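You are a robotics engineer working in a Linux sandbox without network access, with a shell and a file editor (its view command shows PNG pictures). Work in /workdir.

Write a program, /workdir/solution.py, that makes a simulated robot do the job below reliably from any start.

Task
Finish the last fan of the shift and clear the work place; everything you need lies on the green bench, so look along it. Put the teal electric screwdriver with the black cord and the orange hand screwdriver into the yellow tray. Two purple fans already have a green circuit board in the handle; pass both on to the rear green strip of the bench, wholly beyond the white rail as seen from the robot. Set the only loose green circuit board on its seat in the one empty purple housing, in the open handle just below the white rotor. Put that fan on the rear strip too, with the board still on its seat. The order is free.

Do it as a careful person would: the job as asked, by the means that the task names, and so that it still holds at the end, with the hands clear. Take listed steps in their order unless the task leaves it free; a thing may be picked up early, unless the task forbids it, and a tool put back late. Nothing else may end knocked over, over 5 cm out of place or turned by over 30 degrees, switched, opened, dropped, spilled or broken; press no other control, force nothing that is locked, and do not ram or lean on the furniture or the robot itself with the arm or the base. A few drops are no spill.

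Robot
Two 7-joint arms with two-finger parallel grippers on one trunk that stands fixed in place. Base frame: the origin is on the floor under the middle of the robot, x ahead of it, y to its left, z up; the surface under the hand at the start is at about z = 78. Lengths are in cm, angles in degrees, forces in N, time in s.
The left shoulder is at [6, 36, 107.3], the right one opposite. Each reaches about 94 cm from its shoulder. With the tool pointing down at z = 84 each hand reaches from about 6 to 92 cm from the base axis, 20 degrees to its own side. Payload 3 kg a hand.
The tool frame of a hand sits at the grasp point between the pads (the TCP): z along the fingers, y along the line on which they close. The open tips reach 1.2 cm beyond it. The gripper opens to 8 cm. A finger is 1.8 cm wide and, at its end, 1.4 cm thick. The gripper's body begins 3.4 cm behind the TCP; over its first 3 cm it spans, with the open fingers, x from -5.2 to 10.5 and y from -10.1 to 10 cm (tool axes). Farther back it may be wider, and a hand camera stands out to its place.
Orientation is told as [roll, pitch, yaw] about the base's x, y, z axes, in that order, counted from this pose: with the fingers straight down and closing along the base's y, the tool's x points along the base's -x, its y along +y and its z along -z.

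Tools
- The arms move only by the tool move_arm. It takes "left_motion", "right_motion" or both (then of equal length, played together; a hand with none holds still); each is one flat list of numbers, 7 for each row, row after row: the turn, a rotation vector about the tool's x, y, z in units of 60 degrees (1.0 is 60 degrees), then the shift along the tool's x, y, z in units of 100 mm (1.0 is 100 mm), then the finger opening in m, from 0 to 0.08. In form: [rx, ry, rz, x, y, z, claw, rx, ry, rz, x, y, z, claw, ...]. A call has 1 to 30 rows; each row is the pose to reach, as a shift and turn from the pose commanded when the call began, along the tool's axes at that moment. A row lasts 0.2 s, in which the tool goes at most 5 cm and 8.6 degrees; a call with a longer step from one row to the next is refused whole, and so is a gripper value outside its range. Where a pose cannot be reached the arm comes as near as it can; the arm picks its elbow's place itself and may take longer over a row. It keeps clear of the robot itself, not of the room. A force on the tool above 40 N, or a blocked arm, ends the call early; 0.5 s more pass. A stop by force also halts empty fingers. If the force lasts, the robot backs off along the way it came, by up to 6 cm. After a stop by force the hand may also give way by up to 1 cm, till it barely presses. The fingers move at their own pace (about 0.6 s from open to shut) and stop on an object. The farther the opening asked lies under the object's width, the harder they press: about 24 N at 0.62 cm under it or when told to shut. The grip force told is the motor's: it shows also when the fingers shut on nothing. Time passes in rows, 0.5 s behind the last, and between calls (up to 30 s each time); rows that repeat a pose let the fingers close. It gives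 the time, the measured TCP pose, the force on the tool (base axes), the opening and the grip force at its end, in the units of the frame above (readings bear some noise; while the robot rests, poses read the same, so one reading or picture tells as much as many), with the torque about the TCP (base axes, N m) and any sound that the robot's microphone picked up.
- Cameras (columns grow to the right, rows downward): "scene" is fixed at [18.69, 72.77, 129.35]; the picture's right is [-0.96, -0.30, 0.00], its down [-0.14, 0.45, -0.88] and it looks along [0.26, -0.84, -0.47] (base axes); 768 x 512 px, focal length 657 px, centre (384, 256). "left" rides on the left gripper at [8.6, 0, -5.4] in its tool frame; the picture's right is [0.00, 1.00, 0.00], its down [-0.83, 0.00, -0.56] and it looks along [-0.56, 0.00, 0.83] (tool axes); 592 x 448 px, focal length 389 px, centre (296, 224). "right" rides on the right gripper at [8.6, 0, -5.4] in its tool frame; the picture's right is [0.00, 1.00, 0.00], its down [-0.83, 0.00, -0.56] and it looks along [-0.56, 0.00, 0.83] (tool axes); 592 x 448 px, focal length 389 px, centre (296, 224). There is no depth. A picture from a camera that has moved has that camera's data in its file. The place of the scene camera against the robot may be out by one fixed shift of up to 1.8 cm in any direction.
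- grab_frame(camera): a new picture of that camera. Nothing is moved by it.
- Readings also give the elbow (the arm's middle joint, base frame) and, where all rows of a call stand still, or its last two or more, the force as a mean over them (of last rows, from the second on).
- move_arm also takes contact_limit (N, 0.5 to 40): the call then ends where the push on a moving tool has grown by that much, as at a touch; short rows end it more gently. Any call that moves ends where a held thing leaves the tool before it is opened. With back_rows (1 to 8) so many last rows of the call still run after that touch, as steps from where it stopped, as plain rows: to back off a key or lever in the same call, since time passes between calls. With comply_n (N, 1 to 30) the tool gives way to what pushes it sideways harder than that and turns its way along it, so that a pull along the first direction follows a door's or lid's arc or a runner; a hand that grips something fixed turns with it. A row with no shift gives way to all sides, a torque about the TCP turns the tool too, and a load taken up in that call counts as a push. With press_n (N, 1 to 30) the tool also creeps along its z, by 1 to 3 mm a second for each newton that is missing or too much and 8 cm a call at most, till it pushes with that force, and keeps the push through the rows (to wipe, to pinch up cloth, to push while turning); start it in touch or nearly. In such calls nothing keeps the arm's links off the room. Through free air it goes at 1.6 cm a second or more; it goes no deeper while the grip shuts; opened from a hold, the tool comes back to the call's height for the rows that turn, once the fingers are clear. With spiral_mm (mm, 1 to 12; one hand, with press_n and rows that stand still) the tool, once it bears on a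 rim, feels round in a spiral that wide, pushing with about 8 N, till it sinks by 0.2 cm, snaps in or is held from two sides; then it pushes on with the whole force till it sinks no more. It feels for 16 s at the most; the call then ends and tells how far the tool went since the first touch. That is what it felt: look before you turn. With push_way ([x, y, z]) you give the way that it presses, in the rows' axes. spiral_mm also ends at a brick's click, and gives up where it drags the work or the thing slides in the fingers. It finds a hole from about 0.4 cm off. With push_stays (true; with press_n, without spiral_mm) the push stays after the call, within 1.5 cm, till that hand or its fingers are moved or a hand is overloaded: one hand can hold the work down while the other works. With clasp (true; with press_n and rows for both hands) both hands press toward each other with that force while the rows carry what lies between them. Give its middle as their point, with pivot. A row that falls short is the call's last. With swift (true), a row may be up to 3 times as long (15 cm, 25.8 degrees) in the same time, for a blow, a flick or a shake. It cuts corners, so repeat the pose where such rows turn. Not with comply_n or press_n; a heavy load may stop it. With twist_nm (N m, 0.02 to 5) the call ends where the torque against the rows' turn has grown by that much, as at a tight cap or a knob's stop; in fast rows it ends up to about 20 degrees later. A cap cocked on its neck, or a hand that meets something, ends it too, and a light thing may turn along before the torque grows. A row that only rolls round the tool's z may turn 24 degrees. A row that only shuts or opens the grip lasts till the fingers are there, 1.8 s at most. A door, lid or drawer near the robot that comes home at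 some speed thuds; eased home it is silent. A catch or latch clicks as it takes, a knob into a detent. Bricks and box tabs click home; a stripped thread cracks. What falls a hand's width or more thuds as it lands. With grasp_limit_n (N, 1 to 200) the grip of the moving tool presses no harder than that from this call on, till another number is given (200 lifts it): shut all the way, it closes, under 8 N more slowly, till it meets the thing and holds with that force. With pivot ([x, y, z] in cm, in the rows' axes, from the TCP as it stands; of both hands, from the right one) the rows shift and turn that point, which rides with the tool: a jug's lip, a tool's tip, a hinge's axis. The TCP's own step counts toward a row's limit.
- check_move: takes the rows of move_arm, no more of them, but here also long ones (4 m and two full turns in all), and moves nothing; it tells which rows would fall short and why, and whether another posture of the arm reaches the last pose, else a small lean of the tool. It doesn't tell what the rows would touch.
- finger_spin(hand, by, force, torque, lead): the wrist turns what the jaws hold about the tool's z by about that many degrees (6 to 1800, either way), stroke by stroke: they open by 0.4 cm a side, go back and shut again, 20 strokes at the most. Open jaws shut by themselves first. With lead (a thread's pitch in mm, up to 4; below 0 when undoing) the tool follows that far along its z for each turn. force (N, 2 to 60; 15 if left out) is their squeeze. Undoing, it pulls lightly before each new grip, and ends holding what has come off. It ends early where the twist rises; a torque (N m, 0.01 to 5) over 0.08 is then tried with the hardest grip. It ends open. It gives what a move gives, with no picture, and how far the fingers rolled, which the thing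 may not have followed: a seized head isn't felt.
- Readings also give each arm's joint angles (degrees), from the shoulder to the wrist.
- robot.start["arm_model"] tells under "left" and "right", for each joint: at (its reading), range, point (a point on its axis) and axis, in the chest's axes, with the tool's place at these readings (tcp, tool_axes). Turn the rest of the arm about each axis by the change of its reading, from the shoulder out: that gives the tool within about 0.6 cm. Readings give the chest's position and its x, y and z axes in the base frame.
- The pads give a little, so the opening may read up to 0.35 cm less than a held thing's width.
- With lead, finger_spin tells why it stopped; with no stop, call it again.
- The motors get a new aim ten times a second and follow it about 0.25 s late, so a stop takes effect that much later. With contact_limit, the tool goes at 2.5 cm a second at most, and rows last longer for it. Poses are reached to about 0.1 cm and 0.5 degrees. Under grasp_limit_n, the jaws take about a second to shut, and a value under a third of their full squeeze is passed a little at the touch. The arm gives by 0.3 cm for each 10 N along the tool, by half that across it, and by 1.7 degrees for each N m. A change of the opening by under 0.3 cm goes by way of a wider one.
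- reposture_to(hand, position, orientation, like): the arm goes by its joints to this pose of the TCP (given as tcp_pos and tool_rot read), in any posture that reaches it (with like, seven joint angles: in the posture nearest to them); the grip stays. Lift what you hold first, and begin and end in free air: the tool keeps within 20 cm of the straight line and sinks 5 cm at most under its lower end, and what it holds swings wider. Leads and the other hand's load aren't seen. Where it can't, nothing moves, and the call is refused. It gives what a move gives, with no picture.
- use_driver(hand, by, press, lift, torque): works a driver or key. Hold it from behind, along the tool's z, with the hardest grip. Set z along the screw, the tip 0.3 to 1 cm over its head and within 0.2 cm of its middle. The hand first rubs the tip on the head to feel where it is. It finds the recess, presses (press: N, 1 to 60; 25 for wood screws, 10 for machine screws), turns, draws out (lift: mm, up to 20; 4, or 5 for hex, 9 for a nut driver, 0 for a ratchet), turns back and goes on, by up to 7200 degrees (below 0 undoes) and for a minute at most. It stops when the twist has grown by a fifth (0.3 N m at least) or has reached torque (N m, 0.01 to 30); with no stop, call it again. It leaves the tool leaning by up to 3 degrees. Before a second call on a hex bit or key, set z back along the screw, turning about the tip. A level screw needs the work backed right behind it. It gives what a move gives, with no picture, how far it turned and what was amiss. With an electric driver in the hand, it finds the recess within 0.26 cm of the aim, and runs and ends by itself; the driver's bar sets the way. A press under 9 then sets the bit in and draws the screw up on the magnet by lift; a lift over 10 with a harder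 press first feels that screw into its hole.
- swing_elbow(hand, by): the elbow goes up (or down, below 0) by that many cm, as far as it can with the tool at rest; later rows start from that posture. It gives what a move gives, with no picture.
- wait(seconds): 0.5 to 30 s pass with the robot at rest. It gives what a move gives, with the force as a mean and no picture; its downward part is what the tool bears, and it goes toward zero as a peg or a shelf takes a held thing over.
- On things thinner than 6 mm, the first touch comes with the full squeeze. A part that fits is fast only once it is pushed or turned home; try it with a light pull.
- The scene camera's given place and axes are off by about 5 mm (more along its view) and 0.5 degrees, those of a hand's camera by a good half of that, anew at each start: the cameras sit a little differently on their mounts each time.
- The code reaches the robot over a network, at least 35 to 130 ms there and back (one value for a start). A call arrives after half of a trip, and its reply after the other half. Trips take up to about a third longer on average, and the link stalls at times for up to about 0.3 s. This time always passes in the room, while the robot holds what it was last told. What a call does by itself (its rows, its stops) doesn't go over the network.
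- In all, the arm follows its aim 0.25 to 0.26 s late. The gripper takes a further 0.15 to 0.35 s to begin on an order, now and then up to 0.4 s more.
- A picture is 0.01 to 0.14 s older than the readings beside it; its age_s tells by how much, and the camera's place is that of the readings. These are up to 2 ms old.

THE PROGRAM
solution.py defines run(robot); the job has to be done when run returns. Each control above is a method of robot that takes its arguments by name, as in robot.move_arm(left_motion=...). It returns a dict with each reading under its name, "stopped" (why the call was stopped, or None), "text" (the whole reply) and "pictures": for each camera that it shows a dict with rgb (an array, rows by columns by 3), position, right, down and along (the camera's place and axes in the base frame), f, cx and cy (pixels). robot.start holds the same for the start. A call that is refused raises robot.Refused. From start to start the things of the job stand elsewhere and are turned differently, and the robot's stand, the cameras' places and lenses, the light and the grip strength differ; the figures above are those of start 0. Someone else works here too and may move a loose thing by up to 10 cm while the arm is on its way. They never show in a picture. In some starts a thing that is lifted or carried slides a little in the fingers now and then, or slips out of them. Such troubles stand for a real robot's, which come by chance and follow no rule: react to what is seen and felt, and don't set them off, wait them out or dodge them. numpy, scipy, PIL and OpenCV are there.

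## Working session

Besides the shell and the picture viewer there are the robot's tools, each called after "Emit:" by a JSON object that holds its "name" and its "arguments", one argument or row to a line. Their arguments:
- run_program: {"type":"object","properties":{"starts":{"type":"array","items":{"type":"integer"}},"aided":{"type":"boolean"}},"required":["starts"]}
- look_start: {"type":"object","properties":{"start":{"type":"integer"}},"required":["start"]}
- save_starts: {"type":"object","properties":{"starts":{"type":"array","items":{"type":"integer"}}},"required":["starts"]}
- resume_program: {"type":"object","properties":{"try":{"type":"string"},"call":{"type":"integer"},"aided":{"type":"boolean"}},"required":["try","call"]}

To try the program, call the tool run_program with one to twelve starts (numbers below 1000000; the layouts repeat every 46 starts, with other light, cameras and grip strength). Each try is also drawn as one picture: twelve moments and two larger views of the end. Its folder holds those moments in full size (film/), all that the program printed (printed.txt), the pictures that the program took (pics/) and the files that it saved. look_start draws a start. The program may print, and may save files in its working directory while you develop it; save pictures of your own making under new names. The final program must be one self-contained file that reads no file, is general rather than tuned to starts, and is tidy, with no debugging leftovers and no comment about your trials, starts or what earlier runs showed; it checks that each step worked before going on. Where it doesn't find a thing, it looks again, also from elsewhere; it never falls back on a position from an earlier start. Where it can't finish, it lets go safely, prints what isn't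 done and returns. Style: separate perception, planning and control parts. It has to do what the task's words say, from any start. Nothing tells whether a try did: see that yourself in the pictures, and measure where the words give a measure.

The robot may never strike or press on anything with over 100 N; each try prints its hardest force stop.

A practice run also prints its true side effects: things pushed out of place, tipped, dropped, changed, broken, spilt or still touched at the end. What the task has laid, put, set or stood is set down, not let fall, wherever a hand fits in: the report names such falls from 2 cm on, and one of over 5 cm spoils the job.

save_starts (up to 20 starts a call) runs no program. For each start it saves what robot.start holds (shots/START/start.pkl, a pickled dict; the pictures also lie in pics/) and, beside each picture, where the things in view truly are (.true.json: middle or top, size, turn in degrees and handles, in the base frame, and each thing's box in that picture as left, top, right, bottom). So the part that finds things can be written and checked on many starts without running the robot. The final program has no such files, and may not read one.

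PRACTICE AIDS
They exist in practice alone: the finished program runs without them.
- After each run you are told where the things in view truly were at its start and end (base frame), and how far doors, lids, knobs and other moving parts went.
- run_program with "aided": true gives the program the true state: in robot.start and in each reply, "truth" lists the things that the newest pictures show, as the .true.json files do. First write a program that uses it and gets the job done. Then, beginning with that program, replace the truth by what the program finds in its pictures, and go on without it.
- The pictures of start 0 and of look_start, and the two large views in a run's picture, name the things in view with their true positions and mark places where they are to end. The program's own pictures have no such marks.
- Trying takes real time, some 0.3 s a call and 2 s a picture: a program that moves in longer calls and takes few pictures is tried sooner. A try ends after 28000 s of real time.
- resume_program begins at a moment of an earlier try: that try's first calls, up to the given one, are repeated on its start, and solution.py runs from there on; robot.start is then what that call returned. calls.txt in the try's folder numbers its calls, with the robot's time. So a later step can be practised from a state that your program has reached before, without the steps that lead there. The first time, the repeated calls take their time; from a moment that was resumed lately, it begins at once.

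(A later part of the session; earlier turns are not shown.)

```bash
cd /workdir && ls && wc -l src/*.py && cat mk.sh && cat src/a_head.py src/b_models.py
```

```text
body.py
cal.pkl
cal0r.npy
cal2.pkl
cal3.pkl
crop.py
dev_collect.py
dev_exp1.py
dev_lib.py
dev_log.py
dev_x.py
dv.py
geo.py
k1.py
leads.pkl
lib0.py
mk.sh
mont.py
o1.txt
o2.txt
pics
runs
sh.py
shots
solution.py
src
src_old
src_v23
start0
summ.py
t1.py
t10.py
t11.py
t12.py
t13.py
t14.py
t15.py
t16.py
t17.py
t18.py
t19.py
t2.py
t20.py
t21.py
t22.py
t23.py
t24.py
t25.py
t26.py
t27.py
t28.py
t29.py
t3.py
t30.py
t31.py
t32.py
t33.py
t34.py
t35.py
t36.py
t37.py
t38.py
t39.py
t4.py
t40.py
t41.py
t5.py
t6.py
t7.py
t8.py
t9.py
v
  102 src/a_head.py
  312 src/b_models.py
   92 src/c0_view.py
   90 src/c1_fit.py
   68 src/c2_search.py
  185 src/c3_bench.py
  162 src/d2_plan.py
  100 src/d_plan.py
  145 src/e_control.py
  319 src/f_job.py
 1575 total
#!/bin/bash
cat src/a_head.py src/b_models.py src/c0_view.py src/c1_fit.py src/c2_search.py src/c3_bench.py src/d_plan.py src/d2_plan.py src/e_control.py src/f_job.py "$@" > solution.py
python -c "import ast;ast.parse(open('solution.py').read())"
"""Finish the last fan and clear the bench.

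Lengths are in cm and angles in degrees, in the robot's base frame unless a name says otherwise.
The parts: geometry, models of the things, perception, planning, control, and the job itself.
"""
from contextlib import contextmanager, suppress
from dataclasses import dataclass, replace
from functools import cached_property

import cv2
import numpy as np
from scipy import ndimage
from scipy.optimize import least_squares
from scipy.spatial.transform import Rotation

# ----------------------------------------------------------------------------------------------
# Geometry
# ----------------------------------------------------------------------------------------------

BENCH_Z = 78.0
TRAVEL_Z = BENCH_Z + 12.0
UP = np.array([0.0, 0.0, 1.0])
TOOL_DOWN = np.diag([-1.0, 1.0, -1.0])
CAMERA_OFFSET = np.array([8.6, 0.0, -5.4])
CAMERA_AXIS = np.array([-0.5624, 0.0, 0.8269])
CAMERA_LEAN = 34.22
TIP_LENGTH = 1.2
WIDE_OPEN = 8.0
RELEASE = 0.9


def wrap(angle):
    return (angle + 180.0) % 360.0 - 180.0


@dataclass(frozen=True)
class Pose:
    """A frame: its origin, and its turn as yaw about z after pitch about y after roll about x."""
    pos: np.ndarray
    yaw: float = 0.0
    pitch: float = 0.0
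    roll: float = 0.0

    @staticmethod
    def of(pos, rot):
        angles = np.arctan2([rot[1, 0], -rot[2, 0], rot[2, 1]], [rot[0, 0], np.hypot(rot[0, 0], rot[1, 0]), rot[2, 2]])
        return Pose(np.array(pos, float), *np.degrees(angles))

    @cached_property
    def rot(self):
        angles = np.radians([self.yaw, self.pitch, self.roll])
        (cy, cp, cr), (sy, sp, sr) = np.cos(angles), np.sin(angles)
        return np.array([[cy * cp, cy * sp * sr - sy * cr, cy * sp * cr + sy * sr],
                         [sy * cp, sy * sp * sr + cy * cr, sy * sp * cr - cy * sr],
                         [-sp, cp * sr, cp * cr]])

    @property
    def tool_axes(self):
        return self.rot @ TOOL_DOWN

    @property
    def tilt(self):
        return float(np.degrees(np.arccos(np.clip(self.rot[2, 2], -1.0, 1.0))))

    def world(self, points):
        return np.asarray(points, float) @ self.rot.T + self.pos

    def local(self, points):
        return (np.asarray(points, float) - self.pos) @ self.rot

    def __matmul__(self, other):
        return Pose.of(self.world(other.pos), self.rot @ other.rot)

    def inverse(self):
        return Pose.of(self.local(np.zeros(3)), self.rot.T)

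    def shifted(self, shift):
        return replace(self, pos=self.pos + shift)

    def raised(self, height):
        return self.shifted(UP * height)

    def at_height(self, z):
        return self.raised(z - self.pos[2])


def pose(x, y, z, yaw=0.0, pitch=0.0, roll=0.0):
    return Pose(np.array([x, y, z], float), yaw, pitch, roll)


def turn_between(first, second):
    return float(np.degrees(Rotation.from_matrix(first.rot.T @ second.rot).magnitude()))


def distance(first, second):
    return float(np.linalg.norm(first.pos - second.pos))


def gaps(points, discs):
    """For each point and each disc (x, y, radius, ...), the level distance to the disc's rim."""
    return np.linalg.norm(points[..., None, :2] - discs[:, :2], axis=-1) - discs[:, 2]


# ----------------------------------------------------------------------------------------------
# Models of the things, each in its own frame
# ----------------------------------------------------------------------------------------------

@dataclass(frozen=True)
class Patch:
    """Level points that should answer to a colour layer."""
    layer: str
    points: np.ndarray
    weight: float


@dataclass(frozen=True)
class Edge:
    """Points of an outline; the colour layer rises along their normals."""
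    layer: str
    points: np.ndarray
    normals: np.ndarray


def spread(low, high, spacing):
    count = max(1, round(abs(high - low) / spacing))
    return low + (high - low) * (np.arange(count) + 0.5) / count


def area(layer, xs, ys, z, spacing, weight=1.0):
    x, y = np.meshgrid(spread(*xs, spacing), spread(*ys, spacing))
    return Patch(layer, np.c_[x.ravel(), y.ravel(), np.full(x.size, z)], weight)


def circle_points(centre, radius, z, count, arc=(0.0, 360.0)):
    angles = np.radians(spread(*arc, (arc[1] - arc[0]) / count))
    return np.c_[centre[0] + radius * np.cos(angles), centre[1] + radius * np.sin(angles), np.full(count, z)]


def hoop(layer, centre, radius, z, count, weight=1.0, arc=(0.0, 360.0)):
    return Patch(layer, circle_points(centre, radius, z, count, arc), weight)


def line(layer, start, end, z, spacing=0.2):
    """A straight edge whose left side answers more strongly."""
    start, run = np.array(start, float), np.subtract(end, start)
    length = np.linalg.norm(run)
    points = start + np.outer(spread(0.0, 1.0, spacing / length), run)
    normal = np.array([-run[1], run[0], 0.0]) / length
    return [Edge(layer, np.c_[points, np.full(len(points), z)], np.tile(normal, (len(points), 1)))]


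def box(layer, xs, ys, z, inside=1, sides="SENW", spacing=0.15):
    """The edges of a rectangle that answers more (inside=1) or less (-1) than what is around it."""
    (x0, x1), (y0, y1) = xs, ys
    runs = {"S": ((x0, y0), (x1, y0)), "E": ((x1, y0), (x1, y1)), "N": ((x1, y1), (x0, y1)), "W": ((x0, y1), (x0, y0))}
    return [edge for side in sides for edge in line(layer, *runs[side][::inside], z, spacing)]


def ring(layer, centre, radius, z, inside=1, count=12, arc=(0.0, 360.0)):
    points = circle_points(centre, radius, z, count, arc)
    return [Edge(layer, points, inside * (np.array([*centre, z]) - points) / radius)]


@dataclass(frozen=True, eq=False)
class Grip:
    """The hand's pose in a thing's frame, its opening beforehand, the width it meets and how hard it presses."""
    pose: Pose
    opening: float
    width: float
    force: float = 200.0

    @cached_property
    def snug(self):
        """The same grip for tight places."""
        return replace(self, opening=min(self.opening, self.width + RELEASE))


def either_way(place, *details):
    """A grip, and the same one with the camera on the other side."""
    return [Grip(place @ pose(0, 0, 0, turn), *details) for turn in (180.0, 0.0)]


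@dataclass(frozen=True, eq=False)
class Model:
    name: str
    patches: list
    edges: list
    anchor: Patch  # one telling point, from which a search starts
    grain: float  # how coarsely it may be searched for
    outline: list  # discs (x, y, radius, top) that cover it
    span: float = 36.0  # the camera's distance for a close look
    pass_mark: float = 0.72  # the least agreement of a match
    grips: tuple = ()
    levels: tuple = (0.0,)  # the heights over the bench of what it may lie on
    rest: Pose = pose(0, 0, 0)  # how it lies on a level surface


# The rail's frame has y along it and x away from the robot.
RAIL_HALF_WIDTH, RAIL_TOP = 2.0, 0.8
RAIL = Model(
    "white rail",
    patches=[area("pale", (-1.6, 1.6), (-45.0, 45.0), RAIL_TOP, 1.6, 2.0),
             *(area("bench", xs, (-45.0, 45.0), RAIL_TOP, 1.6) for xs in ((-3.4, -2.6), (2.4, 3.2)))],
    edges=box("ungreen", (-RAIL_HALF_WIDTH, RAIL_HALF_WIDTH), (-45.0, 45.0), RAIL_TOP, sides="EW", spacing=1.5),
    anchor=hoop("pale", (0.0, 0.0), 0.0, RAIL_TOP, 1),
    grain=0.5,
    outline=[],
)

# The hand's frame is that of its Pose: x away from the camera, y across the fingers, z up from the grasp point.
NEAR_FACE = pose(0, 0, 0, pitch=-90.0)


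def finger_blocks(gap):
    """The corners of each finger's pad and of its shank."""
    shapes = ([(-1.15, 0.0), (-1.15, 1.5), (0.8, 0.0), (0.8, 1.6)], [(0.7, 0.8), (0.7, 1.9), (3.4, 0.8), (3.4, 4.6)])
    return [np.array([(x, side * (gap / 2 + y), z) for z, y in shape for x in (-width, width)])
            for side in (-1, 1) for shape, width in zip(shapes, (0.95, 1.2))]


def hand_underside(gap):
    """Points (x, y, z, radius) on the underside of the fingers, the gripper's body and its camera."""
    fingers = [(x, side * (gap / 2 + y), z, 0.0) for side in (-1, 1) for x in (-0.9, 0.9)
               for y, z in ((0.0, -TIP_LENGTH), (1.5, -TIP_LENGTH), (1.9, 0.7), (2.8, 1.6), (3.7, 2.5))]
    body = [(x, y, 3.4, 0.0) for x in np.linspace(-5.2, 5.2, 5) for y in np.linspace(-10.1, 10.1, 9)]
    return np.array(fingers + body + [(x, y, 3.4, 0.0) for x in (-10.5, -8.0) for y in (-3.0, 0.0, 3.0)])


def finger_edges(gap):
    """In the frame NEAR_FACE: each finger's tip and back against the bench, and the seam between it and its pad."""
    edges = []
    for side in (-1, 1):
        tip = [(-0.99, side * (gap / 2 + y)) for y in (0.8, 0.2)][::side]
        seam = [(z, side * (gap / 2 + 0.97)) for z in (-0.6, 0.45)][::side]
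        back = [(z, side * (gap / 2 + 1.48)) for z in (0.45, -0.6)][::side]
        edges += line("ungreen", *tip, 0.78, 0.04) + line("light", *seam, 0.9, 0.08) + line("ungreen", *back, 0.9, 0.1)
    return edges


# A fan lies open side up on its head. x runs across the handle, y towards the head, z up from the foot.
HEAD = (0.0, 4.8)
POSTS = ((-0.139, 0.249), (0.562, -1.767))
BOSSES = ((2.815, 3.284), (-2.783, 3.237))


def wall_edge(side, inset, z, inside, low, high):
    """An edge along the top of a handle wall; the handle narrows towards its end."""
    return line("light", *[(side * (2.155 - inset + 0.0095 * y), y) for y in (low, high)][::side * inside], z, 0.3)


FAN_ENDS = [
    *(edge for boss in BOSSES for edge in ring("light", boss, 0.184, 3.605) + ring("light", boss, 0.077, 3.605, -1)),
    *ring("light", HEAD, 3.54, 3.56, 1, 14, (245, 300)), *ring("light", HEAD, 3.4, 3.58, -1, 20, (245, 345)),
    *ring("light", HEAD, 3.005, 3.6, 1, 20, (250, 345)),
    *(edge for xs in ((1.25, 1.9), (-1.9, -1.25)) for edge in box("light", xs, (-8.235, -8.093), 3.56, sides="SN")),
    *box("light", (-0.95, 0.95), (-8.532, -8.424), 3.46, sides="SN"),
]
FAN_SHELL = [
    *FAN_ENDS,
    *(edge for side, high in ((1, -0.8), (-1, 1.6))
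      for edge in wall_edge(side, 0.0, 3.61, 1, -7.9, high) + wall_edge(side, 0.177, 3.7, -1, -7.9, high)),
    *box("light", (-1.0, 0.9), (-2.4, -2.245), 3.36, sides="SN"), *box("light", (-0.9, 0.8), (0.727, 0.88), 3.36, sides="SN"),
]
# What the hand's camera sees of a fan while the hand holds a board over the seat.
FAN_ASLANT = FAN_ENDS + wall_edge(1, 0.177, 3.7, -1, -7.9, -2.8) + wall_edge(-1, 0.09, 3.7, 1, -7.9, -3.5)
EMPTY_SEAT = [
    *(edge for post in POSTS for edge in ring("light", post, 0.262, 3.065) + ring("light", post, 0.11, 3.065, -1)),
    *box("light", (-0.28, 0.5), (-0.845, -0.125), 2.39, -1),
]
FAN = Model(
    "fan",
    patches=[
        hoop("white", HEAD, 1.0, 5.0, 8, 2.0),
        hoop("pale", HEAD, 3.2, 3.8, 16),
        area("pale", (-1.5, 1.5), (-7.8, -2.8), 3.2, 1.0, 1.5),
        area("pale", (-2.0, -1.9), (-8.0, 1.5), 3.6, 0.9), area("pale", (1.9, 2.0), (-8.0, 1.5), 3.6, 0.9),
        area("bench", (-2.8, -2.6), (-8.0, -0.5), 3.0, 0.8), area("bench", (2.6, 2.8), (-8.0, -0.5), 3.0, 0.8),
        area("bench", (-2.0, 2.0), (-9.1, -8.9), 3.0, 0.8),
        hoop("bench", HEAD, 4.4, 3.0, 10, 0.5, arc=(20, 160)),
    ],
    edges=FAN_SHELL,
    anchor=hoop("white", HEAD, 0.0, 5.0, 1),
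    grain=0.8,
    outline=[(*HEAD, 3.9, 5.0), *((x, y, 1.4, 4.2) for x in (-1.0, 1.0) for y in (-7.4, -5.6, -3.8, -2.0, -0.2))],
    span=18.0,
    grips=(*either_way(pose(0.0, -4.6, 3.0, 90.0), 6.2, 4.2),),
    levels=(0.0, RAIL_TOP),
)

# The board's frame is in the middle of its plate's upper face, with x towards the USB socket.
RINGS = ((-0.31, 1.006), (0.395, -1.004))
CHIPS = (((-1.36, -0.76), (0.44, 0.92)), ((-0.25, 0.055), (0.3, 0.585)), ((-0.66, -0.175), (-1.205, -0.905)))
SOCKETS = (((-1.584, -0.955), (-1.1, -0.1)), ((0.98, 1.585), (-1.355, -0.552)))
USB, COIL = ((0.97, 1.96), (0.19, 1.01)), ((0.28, 0.713), (-0.17, 0.785))
# Held by its narrow white socket, the board leaves its rim free to go into the housing.
SOCKET_GRIPS = either_way(pose(-1.1, -0.6, 0.28, pitch=-6.0) @ pose(0, 0, TIP_LENGTH), 1.5, 0.9, 8.0)
BOARD = Model(
    "circuit board",
    patches=[
        *(hoop("warm", centre, 0.18, 0.0, 6, 0.5) for centre in RINGS),
        *(area("warm", *socket, 0.5, 0.25, 0.7) for socket in SOCKETS),
        area("warm", (0.4, 0.6), (-0.1, 0.7), 0.15, 0.15),
        area("pale", (1.15, 1.85), (0.3, 0.9), 0.27, 0.25),
        *(area("dim", *chip, 0.1, 0.2, 0.4) for chip in CHIPS),
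        area("cool", (-0.8, 0.1), (-0.75, 0.7), 0.0, 0.3, 0.7), area("cool", (0.9, 1.5), (-0.35, 0.0), 0.0, 0.2, 0.3),
        area("busy", (-1.4, 1.4), (-1.2, 1.2), 0.0, 0.5, 0.7),
        hoop("bare", (0.15, 0.0), 2.9, -0.2, 20, 2.0),
    ],
    edges=[
        *(edge for centre in RINGS for edge in ring("light", centre, 0.24, 0.0) + ring("light", centre, 0.11, 0.0, -1)),
        *box("ungreen", *CHIPS[0], 0.05, sides="EW"), *box("ungreen", *CHIPS[1], 0.14), *box("ungreen", *CHIPS[2], 0.09),
        *(edge for socket in SOCKETS for edge in box("light", *socket, 0.525)),
        *box("ungreen", *USB, 0.27),
        *box("warmth", *COIL, 0.15),
    ],
    anchor=hoop("trim", (0.5, 0.3), 0.0, 0.15, 1),
    grain=0.25,
    outline=[(0.15, 0.0, 2.2, 1.0)],
    span=16.0,
    grips=(*SOCKET_GRIPS, *either_way(pose(0, 0, 0, pitch=-12.0) @ pose(0.17, 0.45, 0.9, 90.0), 4.8, 3.5, 8.0)),
    levels=(0.0, RAIL_TOP),
    rest=pose(0, 0, 0.44, pitch=12.0),
)
# What the hand's own camera sees of a held board, looking over the USB socket at a slant.
HELD_BOARD = [edge for layer, xs, ys, z, inside, sides in (
    ("ungreen", (1.05, 1.9), (0.156, 1.065), 0.15, 1, "SN"), ("ungreen", (0.89, 1.9), (0.3, 0.9), 0.27, 1, "W"),
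    ("ungreen", (1.0, 1.535), (-1.3, -0.6), 0.0, 1, "E"), ("ungreen", (1.05, 1.55), (-1.355, -0.575), 0.525, 1, "SN"),
    ("light", (0.966, 1.55), (-1.3, -0.6), 0.525, 1, "W"), ("warmth", (0.196, 0.68), (-0.158, 0.785), 0.15, 1, "SNW"),
    ("ungreen", (-0.25, 0.055), (0.29, 0.614), 0.14, 1, "SN"), ("ungreen", (-0.66, -0.175), (-1.24, -0.887), 0.09, 1, "SN"),
    ("light", (-1.51, -0.991), (-0.95, -0.25), 0.525, 1, "E"), ("light", (-1.511, -1.071), (-0.95, -0.25), 0.525, -1, "EW"),
) for edge in box(layer, xs, ys, z, inside, sides, 0.08)] + ring("warmth", RINGS[0], 0.256, 0.0, 1, 20)
SEAT = pose(0.169, -0.76, 3.165)

# Both screwdrivers have x towards the tip and z up from what they lie on.
ELECTRIC = Model(
    "electric screwdriver",
    patches=[
        area("teal", (2.2, 8.0), (-1.9, 0.9), 3.0, 0.9, 2.0), area("teal", (-6.0, -1.0), (1.3, 2.1), 3.0, 0.8),
        area("teal", (-6.0, -1.0), (-2.2, -1.6), 2.8, 0.8, 0.5), area("teal", (-6.8, -5.8), (-1.2, 0.8), 2.8, 0.7, 0.5),
        area("white", (-4.0, -1.2), (-0.1, 0.8), 3.8, 0.7), area("dark", (9.6, 11.0), (-1.4, 0.5), 2.8, 0.7),
        area("ground", (-6.0, 11.0), (-3.9, -3.7), 1.5, 1.0, 0.7), area("ground", (7.0, 15.0), (2.0, 2.2), 1.5, 1.0, 0.5),
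    ],
    edges=[
        *line("teal", (1.0, -2.33), (6.0, -2.25), 1.9, 0.3), *line("teal", (7.5, 1.35), (1.5, 1.5), 1.9, 0.3),
        *line("teal", (-2.0, 2.57), (-4.8, 2.55), 1.9, 0.3), *line("teal", (-5.0, -2.55), (-3.2, -2.6), 1.9, 0.3),
        *line("teal", (8.85, -1.7), (8.85, -0.9), 2.6), *line("teal", (8.85, 0.0), (8.85, 0.8), 2.6),
        *line("teal", (-7.25, 0.2), (-7.25, -1.1), 2.3),
        *box("teal", (-4.2, -0.92), (-1.0, 0.95), 3.8, -1, spacing=0.3),
    ],
    anchor=hoop("teal", (5.0, -0.45), 0.0, 3.0, 1),
    grain=1.0,
    outline=[(-12.0, -0.4, 0.8, 2.5), (-10.8, 2.0, 0.8, 3.2), (-9.3, 0.7, 1.8, 2.8), (-7.0, 0.3, 2.2, 3.6),
             (7.0, -0.45, 2.0, 3.7), (10.0, -0.45, 1.7, 3.4),
             *((x, 0.0, radius, top) for x in (-4.0, -1.5, 1.0, 4.0) for radius, top in ((3.0, 2.9), (2.1, 3.8))),
             (13.0, -0.45, 1.1, 2.5), (15.0, -0.45, 0.9, 2.2), (16.4, -0.45, 0.6, 2.2)],
    span=26.0,
    pass_mark=0.62,
    grips=(*either_way(pose(-0.75, 0.0, 1.9), 7.0, 5.05),),
)
MANUAL = Model(
    "hand screwdriver",
    patches=[
        area("orange", (-10.4, -9.2), (-1.2, 1.2), 2.2, 0.5), area("orange", (-2.3, -0.3), (-1.0, 1.0), 2.2, 0.5, 2.0),
        area("drab", (-8.6, -3.0), (-1.1, 1.1), 2.4, 0.7, 2.0), area("drab", (1.0, 8.0), (-0.1, 0.1), 1.4, 0.7, 0.5),
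        area("ground", (-10.0, 8.0), (2.2, 2.4), 1.5, 1.2, 0.5), area("ground", (-10.0, 8.0), (-2.4, -2.2), 1.5, 1.2, 0.5),
    ],
    edges=[
        *box("orange", (-2.5, -0.05), (-0.7, 0.7), 2.3, sides="W"), *line("orange", (-0.05, 0.4), (-0.05, 0.9), 1.6),
        *line("orange", (-0.05, -0.9), (-0.05, -0.4), 1.6), *line("orange", (-10.65, 0.5), (-10.65, -0.5), 1.6),
        *box("orange", (-2.3, -0.5), (-1.3, 1.3), 1.5, sides="SN"),
        *box("ungreen", (-9.5, -5.0), (-1.62, 1.62), 1.55, sides="SN", spacing=0.3),
        *box("ungreen", (0.8, 8.2), (-0.28, 0.24), 1.4, sides="SN", spacing=0.5),
    ],
    anchor=hoop("orange", (-1.3, 0.0), 0.0, 2.2, 1),
    grain=0.7,
    outline=[*((x, 0.0, radius, top) for x in (-9.0, -7.0, -5.0, -3.0, -1.2) for radius, top in ((1.8, 2.4), (1.2, 3.2))),
             *((x, 0.0, 0.9, 1.8) for x in np.linspace(1.0, 9.0, 6))],
    span=24.0,
    grips=(*either_way(pose(-4.3, 0.0, 1.9), 5.2, 3.1),),
)

# The tray and the box of screws have y along their length.
TRAY_FLOOR, TRAY_INSIDE = 0.3, np.array([10.0, 15.0])
TRAY = Model(
    "yellow tray",
    patches=[
        *(area("yellow", (x - 0.2, x + 0.2), (-14.0, 14.0), 4.0, 2.0) for x in (-10.2, 10.2)),
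        *(area("yellow", (-9.0, 9.0), (y - 0.2, y + 0.2), 4.0, 2.0) for y in (-15.2, 15.2)),
        *(area("unyellow", (x - 0.2, x + 0.2), (-14.0, 14.0), 4.0, 2.0, 0.5) for x in (-12.0, 12.0)),
        *(area("unyellow", (-9.0, 9.0), (y - 0.2, y + 0.2), 4.0, 2.0, 0.5) for y in (-17.0, 17.0)),
    ],
    edges=[*box("yellow", (-11.0, 11.0), (-13.0, 13.0), 3.9, sides="EW", spacing=1.0),
           *box("yellow", (-8.0, 8.0), (-16.0, 16.0), 3.9, sides="SN", spacing=1.0)],
    anchor=hoop("yellow", (0.0, 0.0), 0.0, TRAY_FLOOR, 1),
    grain=2.0,
    outline=[*((x, y, 0.7, 4.0) for x in (-10.5, 10.5) for y in np.linspace(-15.5, 15.5, 32)),
             *((x, y, 0.7, 4.0) for x in np.linspace(-9.5, 9.5, 20) for y in (-15.5, 15.5))],
)
# Slantwise and side by side, the screwdrivers lie flat in the tray, with room around them for the fingers.
TRAY_LAYOUT = {MANUAL: [pose(5.2, 2.7, TRAY_FLOOR, -74.6)],
               ELECTRIC: [pose(-1.1, -2.1, TRAY_FLOOR, 116.0), pose(-2.2, 2.1, TRAY_FLOOR, -64.5)]}
SCREW_BOX = Model(
    "box of screws",
    patches=[
        area("drab", (-4.2, 4.2), (-7.0, 7.0), 2.8, 1.2, 3.0), area("busy", (-3.5, 3.5), (-6.5, 6.5), 2.5, 1.5),
        *(area("bench", (x - 0.2, x + 0.2), (-7.0, 7.0), 2.0, 1.2, 0.5) for x in (-5.4, 5.4)),
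        *(area("bench", (-4.0, 4.0), (y - 0.2, y + 0.2), 2.0, 1.2, 0.5) for y in (-8.2, 8.2)),
    ],
    edges=[],
    anchor=hoop("drab", (0.0, 0.0), 0.0, 2.8, 1),
    grain=1.5,
    outline=[(x, y, 1.7, 3.0) for x in np.linspace(-3.1, 3.1, 4) for y in np.linspace(-6.0, 6.0, 7)],
)
```

```bash
cd /workdir && cat src/d_plan.py src/d2_plan.py
```

```text
# ----------------------------------------------------------------------------------------------
# Planning
# ----------------------------------------------------------------------------------------------

class Kinematics:
    """One arm's reach, with its elbow up."""
    MARGINS = np.array([10.0, 10.0, 10.0, 6.0, 10.0, 10.0, 10.0])
    LEAST_ELBOW_BEND = 45.0

    def __init__(self, start, side):
        model = start["arm_model"][side]
        chest, axes = np.array(start["chest position"], float), np.array(start["chest axes"], float)
        self.side, self.sense = side, 1.0 if side == "right" else -1.0
        self.zero = np.array(model["at"], float)
        self.limits = np.array(model["range"], float)
        self.points = np.array(model["point"]) @ axes + chest
        self.axes = np.array(model["axis"]) @ axes
        self.tcp = np.array(model["tcp"]) @ axes + chest
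        self.tool_axes = (np.array(model["tool_axes"]) @ axes).T
        self.shoulder = self.points[0]

    def chain(self, joints):
        """A point on each joint's axis, the axes, and the tool's place and axes."""
        turns = Rotation.from_rotvec(self.axes * (joints - self.zero)[:, None], degrees=True).as_matrix()
        rot, shift, points, axes = np.eye(3), np.zeros(3), [], []
        for point, axis, turn in zip(self.points, self.axes, turns):
            points.append(rot @ point + shift)
            axes.append(rot @ axis)
            shift = shift + rot @ (point - turn @ point)
            rot = rot @ turn
        return np.array(points), np.array(axes), rot @ self.tcp + shift, rot @ self.tool_axes

    def elbow_height(self, joints):
        return self.chain(joints)[0][3, 2]

    def azimuth(self, pos):
        return np.degrees(np.arctan2(pos[1] - self.shoulder[1], pos[0] - self.shoulder[0]))

    def unwound(self, tool):
        """The same pose, with its yaw counted the way round that the last joint can go."""
        middle = self.azimuth(tool.pos) - self.sense * self.limits[6].mean()
        return replace(tool, yaw=middle + wrap(tool.yaw - middle))

    def inverse(self, tool):
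        azimuth, axes = self.azimuth(tool.pos), tool.tool_axes
        last = self.sense * (azimuth - self.unwound(tool).yaw)
        joints = np.array([self.sense * azimuth, 10.0, 0.0, 115.0, 0.0, 75.0, last])
        for _ in range(25):
            points, hinges, tcp, rot = self.chain(joints)
            error = np.r_[(tool.pos - tcp) / 30.0, Rotation.from_matrix(axes @ rot.T).as_rotvec()]
            if np.linalg.norm(error) < 2e-3:
                return joints
            jacobian = np.vstack([np.cross(hinges, tcp - points).T / 30.0, hinges.T])
            jacobian[:, 2] = 0.0
            step = jacobian.T @ np.linalg.solve(jacobian @ jacobian.T + 1e-3 * np.eye(6), error)
            joints = joints + np.degrees(step) * min(1.0, 0.4 / np.abs(step).max())
        return None

    def slack(self, *tools):
        """The least room, in degrees, that any joint has left at these poses; below 0 if out of reach."""
        least = np.inf
        for tool in tools:
            joints = self.inverse(tool)
            if joints is None:
                return -90.0
            room = np.minimum(joints - self.limits[:, 0], self.limits[:, 1] - joints) - self.MARGINS
            least = min(least, room.min(), joints[3] - self.LEAST_ELBOW_BEND)
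            if least < 0:
                break
        return least

    def swing(self, start, goal, step, turn):
        """Poses from start to goal along which the joints turn evenly, and never sink below both ends."""
        first, last = self.inverse(start), self.inverse(goal)
        if first is None or last is None:
            return straight(start, goal, step, turn)
        floor, count = min(start.pos[2], goal.pos[2]), 1
        while True:
            places = [self.chain(first + (last - first) * k / count)[2:] for k in range(1, count)]
            poses = [Pose.of([*tcp[:2], max(tcp[2], floor)], axes @ TOOL_DOWN) for tcp, axes in places] + [goal]
            longest = max(max(distance(a, b) / step, turn_between(a, b) / turn) for a, b in zip([start] + poses, poses))
            longest = max(longest, abs(last[6] - first[6]) / count / 90.0)
            if longest <= 1.0:
                return poses
            count = int(count * longest) + 1


def straight(start, goal, step, turn):
    """Evenly spaced poses on the straight line from start to goal."""
    change = Rotation.from_matrix(start.rot.T @ goal.rot).as_rotvec()
    count = int(max(distance(start, goal) / step, turn_between(start, goal) / turn)) + 1
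    return [Pose.of(start.pos + (goal.pos - start.pos) * k / count, start.rot @ Rotation.from_rotvec(change * k / count).as_matrix())
            for k in range(1, count + 1)]


def viewpoint(target, span, yaw, slant=0.0):
    """The tool pose whose camera looks at a point, slant degrees off the vertical."""
    tool = pose(0, 0, 0, yaw, CAMERA_LEAN - slant)
    return tool.shifted(np.asarray(target) - tool.tool_axes @ (CAMERA_OFFSET + CAMERA_AXIS * span))


def lift_needed(underside, tool, obstacles, beside, above):
    """How far the tool must rise till each point is that far beside or above every obstacle."""
    points = tool.world(underside[:, :3])
    over = gaps(points, obstacles) - underside[:, 3:] < beside
    return float(np.max((obstacles[:, 3] + above - points[:, 2:])[over], initial=0.0))


def board_by_corner(x, y, z, pitch, roll):
    """The board's pose in the fan's frame, told by its lower corner beside the USB socket."""
    return pose(x, y, z, 0.0, pitch, roll) @ pose(-1.61, 1.42, 0.1)


# Two leads arch over the seat. The board dives between them, slides under one, backs under the other, and sinks.
WAY_IN = [board_by_corner(*step) for step in (
    (0.2, -2.0, 5.5, 30, 8), (0.2, -2.0, 3.35, 30, 8), (0.7, -2.0, 3.2, 25, 8), (1.45, -2.0, 3.2, 20, 8),
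    (1.5, -2.05, 3.65, 15, 0), (2.15, -2.6, 3.74, 12, 0), (2.15, -2.6, 3.74, -3, 0), (1.88, -2.0, 3.7, -3, 0))]
WAY_DOWN = [board_by_corner(*step) for step in ((1.9, -1.95, 3.48, -5, 5), (1.85, -2.3, 3.45, -5, 5), (1.8, -2.5, 3.17, 0, 0))]


@dataclass(frozen=True)
class Transfer:
    side: str
    grip: Grip
    goal: Pose


class Planner:
    """Chooses hands, grips, places and paths."""
    CARRY_HEIGHT = 2.2
    RAIL_MARGIN = 3.0

    def __init__(self, reaches, bench):
        self.reaches, self.bench = reaches, bench
        self.failures = {}

    def note_failure(self, thing, side, grip):
        self.failures[thing, side, grip] = self.failures.get((thing, side, grip), 0) + 1

    def can_stand(self, side, tool, gap, obstacles, slack=0.0):
        return (lift_needed(hand_underside(gap), tool, obstacles, 0.3, 0.3) == 0.0
                and self.reaches[side].slack(tool, tool.at_height(max(tool.pos[2], TRAVEL_Z))) > slack)

    def viewpoint(self, sides, target, span, yaw, slant):
        """The hand and pose that come nearest to the view asked for."""
        obstacles = self.bench.obstacles()
        for more_slant, slack in ((0.0, 8.0), (0.0, 0.0), (15.0, 0.0), (30.0, 0.0)):
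            for side in sides:
                for turn in (0, 20, -20, 40, -40, 60, -60, 90, -90, 120, -120, 150, -150, 180):
                    tool = viewpoint(target, span, yaw + turn, slant + more_slant)
                    if self.can_stand(side, tool.raised(-1.0), WIDE_OPEN, obstacles, slack):
                        return side, tool
        return None

    def holds(self, thing, grips, slack=0.0):
        """The hands and grips that can take a thing from where it lies, be that on the open fan."""
        obstacles = self.bench.obstacles(thing, self.bench.open_fan if thing.pose.pos[2] > BENCH_Z + 2.0 else None)
        return [(side, grip) for side in self.reaches for grip in grips
                if self.can_stand(side, thing.pose @ grip.pose, grip.opening, obstacles, slack)]

    def carry_path(self, side, thing, grip, start, end):
        """Tool poses from above start to above end, each no higher than it has to be; None if out of reach."""
        reach = self.reaches[side]
        start, end = reach.unwound(start), reach.unwound(end)
        count = int(max(distance(start, end) / 1.9, abs(end.yaw - start.yaw) / 4.0)) + 2
        low = min(start.pos[2], end.pos[2])
        ends = [[*tool.pos[:2], low, tool.yaw, tool.pitch, tool.roll] for tool in (start, end)]
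        path = [pose(*state) for state in np.linspace(*ends, count)]
        outline = np.array(thing.model.outline)
        load = np.c_[grip.pose.local(outline[:, :3] * [1.0, 1.0, 0.0]), outline[:, 2]]
        underside = np.vstack([hand_underside(grip.width), load])
        whole_bench = [0.0, 0.0, np.inf, BENCH_Z + self.CARRY_HEIGHT - 0.6]
        obstacles = np.vstack([self.bench.obstacles(thing), whole_bench])
        lifts = ndimage.maximum_filter1d([lift_needed(underside, tool, obstacles, 0.6, 0.6) for tool in path], 5)
        path = [tool.raised(lift) for tool, lift in zip(path, lifts)]
        return path if reach.slack(*path[::4]) > -3.0 else None

    def transfer(self, thing, goals, serves=lambda: True, slack=0.0):
        """The shortest, lowest way to bring a thing to a goal at which serves() holds; None if there is none."""
        def effort(goal):
            return 0.1 * distance(start, goal) + 0.02 * abs(wrap(goal.yaw - start.yaw))

        def is_useful(goal):
            with thing.supposed_at(goal):
                return serves()

        start, grips, obstacles = thing.pose, thing.model.grips, self.bench.obstacles(thing)
        holds = self.holds(thing, grips, slack) or self.holds(thing, [grip.snug for grip in grips], slack)
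        best, least = None, np.inf
        for goal in sorted(goals, key=effort) if holds else ():
            if effort(goal) + 2.0 * self.CARRY_HEIGHT > least:
                break
            fitting = [(side, grip) for side, grip in holds if self.can_stand(side, goal @ grip.pose, grip.opening, obstacles, slack)]
            for side, grip in fitting if fitting and is_useful(goal) else ():
                path = self.carry_path(side, thing, grip, start @ grip.pose, goal @ grip.pose)
                if path:
                    lift = np.array([tool.pos[2] for tool in path]) - (goal @ grip.pose).pos[2]
                    cost = (effort(goal) + lift.max() + lift.mean() + 0.02 * abs(path[-1].yaw - path[0].yaw)
                            + 5.0 * self.failures.get((thing, side, grip), 0))
                    if cost < least:
                        best, least = Transfer(side, grip, goal), cost
        return best

    def vacant(self, thing, spots, margin):
        """Those spots at which the thing keeps a margin from all others."""
        obstacles = self.bench.obstacles(thing)
        return [spot for spot, discs in zip(spots, map(thing.discs_at, spots))
                if (gaps(discs, obstacles) - discs[:, 2:3]).min(initial=np.inf) > margin]

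    def bare(self, thing, spots, margin):
        """Those spots at which the thing lies on bare bench, with a margin from all others."""
        return self.vacant(thing, [spot for spot, discs in zip(spots, map(thing.discs_at, spots))
                                   if (self.bench.room(discs) - discs[:, 2]).min() > margin - 1.5], margin)

    def tray_spots(self, driver):
        """A screwdriver's places in the tray or, should the other one be in the way, places near them."""
        spots = [self.bench.tray.pose @ pose(0, 0, 0, turn) @ spot for turn in (0.0, 180.0) for spot in TRAY_LAYOUT[driver.model]]
        nearby = [spot @ pose(x, y, 0.0, turn) for spot in spots for x in (-0.7, 0.0, 0.7) for y in range(-3, 4) for turn in range(-12, 13, 4)]
        return self.vacant(driver, spots, 0.8) or self.vacant(driver, nearby, 0.3)

    def rear_spots(self, fan):
        spots = [self.bench.rail @ pose(0.0, y, 0.0, yaw) for y in np.arange(-50.0, 50.0, 2.0) for yaw in np.arange(0.0, 360.0, 30.0)]
        spots = [spot.shifted(self.bench.rail.rot[:, 0] * (self.RAIL_MARGIN - self.bench.past_rail(fan.discs_at(spot)).min()))
                 for spot in spots]
        return self.bare(fan, spots, 2.5)

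    def work_spots(self, thing):
        """Bare places on the robot's side of the rail."""
        steps = np.arange(-45.0, 45.1, 3.0)
        points = np.array([(x, y) for x in steps for y in steps]) + thing.pose.pos[:2]
        spots = [pose(x, y, BENCH_Z, thing.pose.yaw + turn) @ thing.model.rest
                 for x, y in points[self.bench.room(points) > 1.0] for turn in (0, 30, -30, 75, -75, 180)]
        return self.bare(thing, [spot for spot in spots if self.bench.short_of_rail(thing.discs_at(spot)).min() > 2.0], 1.5)

    def delivery(self, thing, goals):
        """A transfer to one of the goals or, if no hand can make one, to a place from which one can."""
        return goals and (self.transfer(thing, goals)
                          or self.transfer(thing, self.work_spots(thing), lambda: self.transfer(thing, goals, slack=3.0)))

    def seating_sides(self, slack=0.0):
        """The hands that can take the board and seat it in the open fan, as both lie."""
        board, fan, grip = self.bench.board, self.bench.open_fan, SOCKET_GRIPS[0]
        if self.bench.touches_rail(fan.discs[:1]):
            return []
        obstacles = self.bench.obstacles(board, fan)
        tools = [fan.pose @ step @ grip.pose for step in (WAY_IN[0], WAY_IN[1], WAY_IN[5], WAY_DOWN[0], WAY_DOWN[2])]
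        return [side for side, _ in self.holds(board, [grip], slack)
                if all(self.can_stand(side, tool, grip.opening, obstacles, slack) for tool in tools)
                and self.carry_path(side, board, grip, board.pose @ grip.pose, tools[0])]

    def seating_aid(self):
        """The thing to move, and its transfer, so that one hand can then seat the board, or the board be moved."""
        board, fan = self.bench.board, self.bench.open_fan
        with fan.supposed_at(None):
            board_lies_well = self.holds(board, SOCKET_GRIPS[:1], 3.0)
        if board_lies_well:
            return fan, self.transfer(fan, self.work_spots(fan), lambda: self.seating_sides(3.0))
        if self.holds(board, BOARD.grips):
            return board, self.transfer(board, self.work_spots(board), lambda: self.holds(board, SOCKET_GRIPS[:1], 5.0))
        return fan, self.transfer(fan, self.work_spots(fan), lambda: self.holds(board, BOARD.grips, 3.0))
```

```bash
cd /workdir && cat src/e_control.py
```

```text
# ----------------------------------------------------------------------------------------------
# Control
# ----------------------------------------------------------------------------------------------

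class Trouble(Exception):
    """A step did not go as planned."""


class Slipped(Trouble):
    """The held thing left the fingers."""


class Touched(Trouble):
    """The hand met something."""


class FellShort(Trouble):
    """The arm's posture kept it from a pose."""


class Arm:
    """Moves one hand, and keeps track of where it was told to be (aim) and where it is (tool)."""
    ROWS_A_CALL = 20
    TOUCH = 5.0
    ELBOW_SAG = 6.0

    def __init__(self, robot, side):
        self.robot, self.side = robot, side
        self.kinematics = Kinematics(robot.start, side)
        self.mount, self.mount_support = np.zeros(6), 0.0
        self.opening = WIDE_OPEN
        self.read(robot.start)
        self.aim = self.tool

    def read(self, reply):
        roll, pitch, yaw = reply[f"{self.side}_tool_rot"]
        self.tool = pose(*reply[f"{self.side}_tcp_pos"], yaw, pitch, roll)
        self.width = reply[f"{self.side}_gripper_width"]
        self.joints = np.array(reply[f"{self.side}_joint angles"], float)
        return reply

    def order(self, control, **arguments):
        try:
            return self.read(control(**arguments))["stopped"]
        except self.robot.Refused as refusal:
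            raise Trouble(f"a move was refused: {refusal}") from refusal

    def picture(self):
        """A new view; until the camera is well calibrated, its sight of the open fingers serves for that too."""
        picture = self.robot.grab_frame(camera=self.side)["pictures"][self.side]
        if self.mount_support < 0.92 and self.width > WIDE_OPEN - 0.05:
            mount, support = mount_from_fingers(picture, self.tool)
            if support > self.mount_support:
                self.mount[:], self.mount_support = mount, support
        return View(picture, self.tool, self.width, self.mount)

    def play(self, poses, **limits):
        """Run through poses that lie one row apart."""
        for first in range(0, len(poses), self.ROWS_A_CALL):
            part, axes, rows = poses[first:first + self.ROWS_A_CALL], self.aim.tool_axes, []
            for tool in part:
                turn = Rotation.from_matrix(axes.T @ tool.tool_axes).as_rotvec(degrees=True)
                rows += [*(turn / 60.0), *((tool.pos - self.aim.pos) @ axes / 10.0), self.opening / 100.0]
            stopped = self.order(self.robot.move_arm, **{f"{self.side}_motion": [float(v) for v in rows]}, **limits)
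            arrived = not stopped and distance(self.tool, part[-1]) < 1.0 and turn_between(self.tool, part[-1]) < 5.0
            self.aim = part[-1] if arrived else self.tool
            if stopped:
                raise (Slipped if "left the tool" in stopped else Touched)(stopped)
            if not arrived:
                raise FellShort(f"the {self.side} arm fell short")

    def move(self, *goals, step=4.0, turn=7.5, **limits):
        """Go through the goals in straight lines."""
        poses = [self.aim]
        for goal in goals:
            poses += straight(poses[-1], goal, step, turn)
        self.play(poses[1:], **limits)

    def travel(self, goal, step=4.0, turn=7.5):
        """Rise to a free height, swing over to above the goal, and sink to it."""
        start, end = (tool.at_height(max(tool.pos[2], TRAVEL_Z)) for tool in (self.aim, goal))
        self.play(straight(self.aim, start, step, turn) + self.kinematics.swing(start, end, step, turn)
                  + straight(end, goal, step, turn))
        self.raise_elbow()

    def raise_elbow(self):
        """Keep the elbow about as high as the plans take it to be."""
        planned = self.kinematics.inverse(self.aim)
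        sag = 0.0 if planned is None else self.kinematics.elbow_height(planned) - self.kinematics.elbow_height(self.joints)
        if sag > self.ELBOW_SAG:
            with suppress(Trouble):
                self.order(self.robot.swing_elbow, hand=self.side, by=float(sag))

    def unwind(self, goal):
        """Rise into free air and go to a pose by the joints, in the posture that the plans count on."""
        with suppress(FellShort):
            self.move(self.aim.at_height(max(self.aim.pos[2], TRAVEL_Z + 12.0)))
        self.order(self.robot.reposture_to, hand=self.side, position=goal.pos.tolist(),
                   orientation=[float(goal.roll), float(goal.pitch), float(goal.yaw)], like=self.kinematics.inverse(goal).tolist())
        self.aim = self.tool

    def settle(self, goal, within=0.06, tries=3):
        """Take out what is left between the measured pose and the goal."""
        for _ in range(tries):
            if distance(self.tool, goal) < within and turn_between(self.tool, goal) < 10.0 * within:
                return
            turned = goal.rot @ self.tool.rot.T @ self.aim.rot
            self.play([Pose.of(self.aim.pos + goal.pos - self.tool.pos, turned)] * 2)

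    def fingers(self, opening, force=200):
        """Open or shut the fingers and wait till they stand."""
        self.opening = opening
        for _ in range(4):
            before = self.width
            self.play([self.aim] * 4, grasp_limit_n=force)
            if min(abs(self.width - opening), abs(self.width - before)) < 0.1:
                return

    def take(self, tool, grip):
        """Sink from above onto a grip and shut the fingers."""
        self.move(tool.raised(0.45), contact_limit=self.TOUCH)
        self.settle(tool.raised(0.45))
        self.move(tool, step=0.15)
        self.settle(tool)
        self.fingers(0.0, grip.force)
        if abs(self.width - grip.width) > 0.2 * grip.width:
            raise Trouble(f"the fingers met {self.width:.1f} cm instead of {grip.width:.1f} cm")

    def carry(self, path):
        self.move(path[0], step=1.0)
        self.move(*path[1:], step=2.0, turn=4.5)

    def set_down(self, tool, leeway):
        """Sink till the held thing rests, let go and rise clear of it; it may rest leeway cm higher than planned."""
        with suppress(Touched):
            self.move(tool, contact_limit=self.TOUCH)
        if self.tool.pos[2] - tool.pos[2] > leeway:
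            raise Touched("the held thing met something on its way down")
        self.release()

    def release(self, by=RELEASE):
        self.fingers(min(WIDE_OPEN, self.width + by))
        self.move(self.aim.raised(3.0), step=0.5)
```

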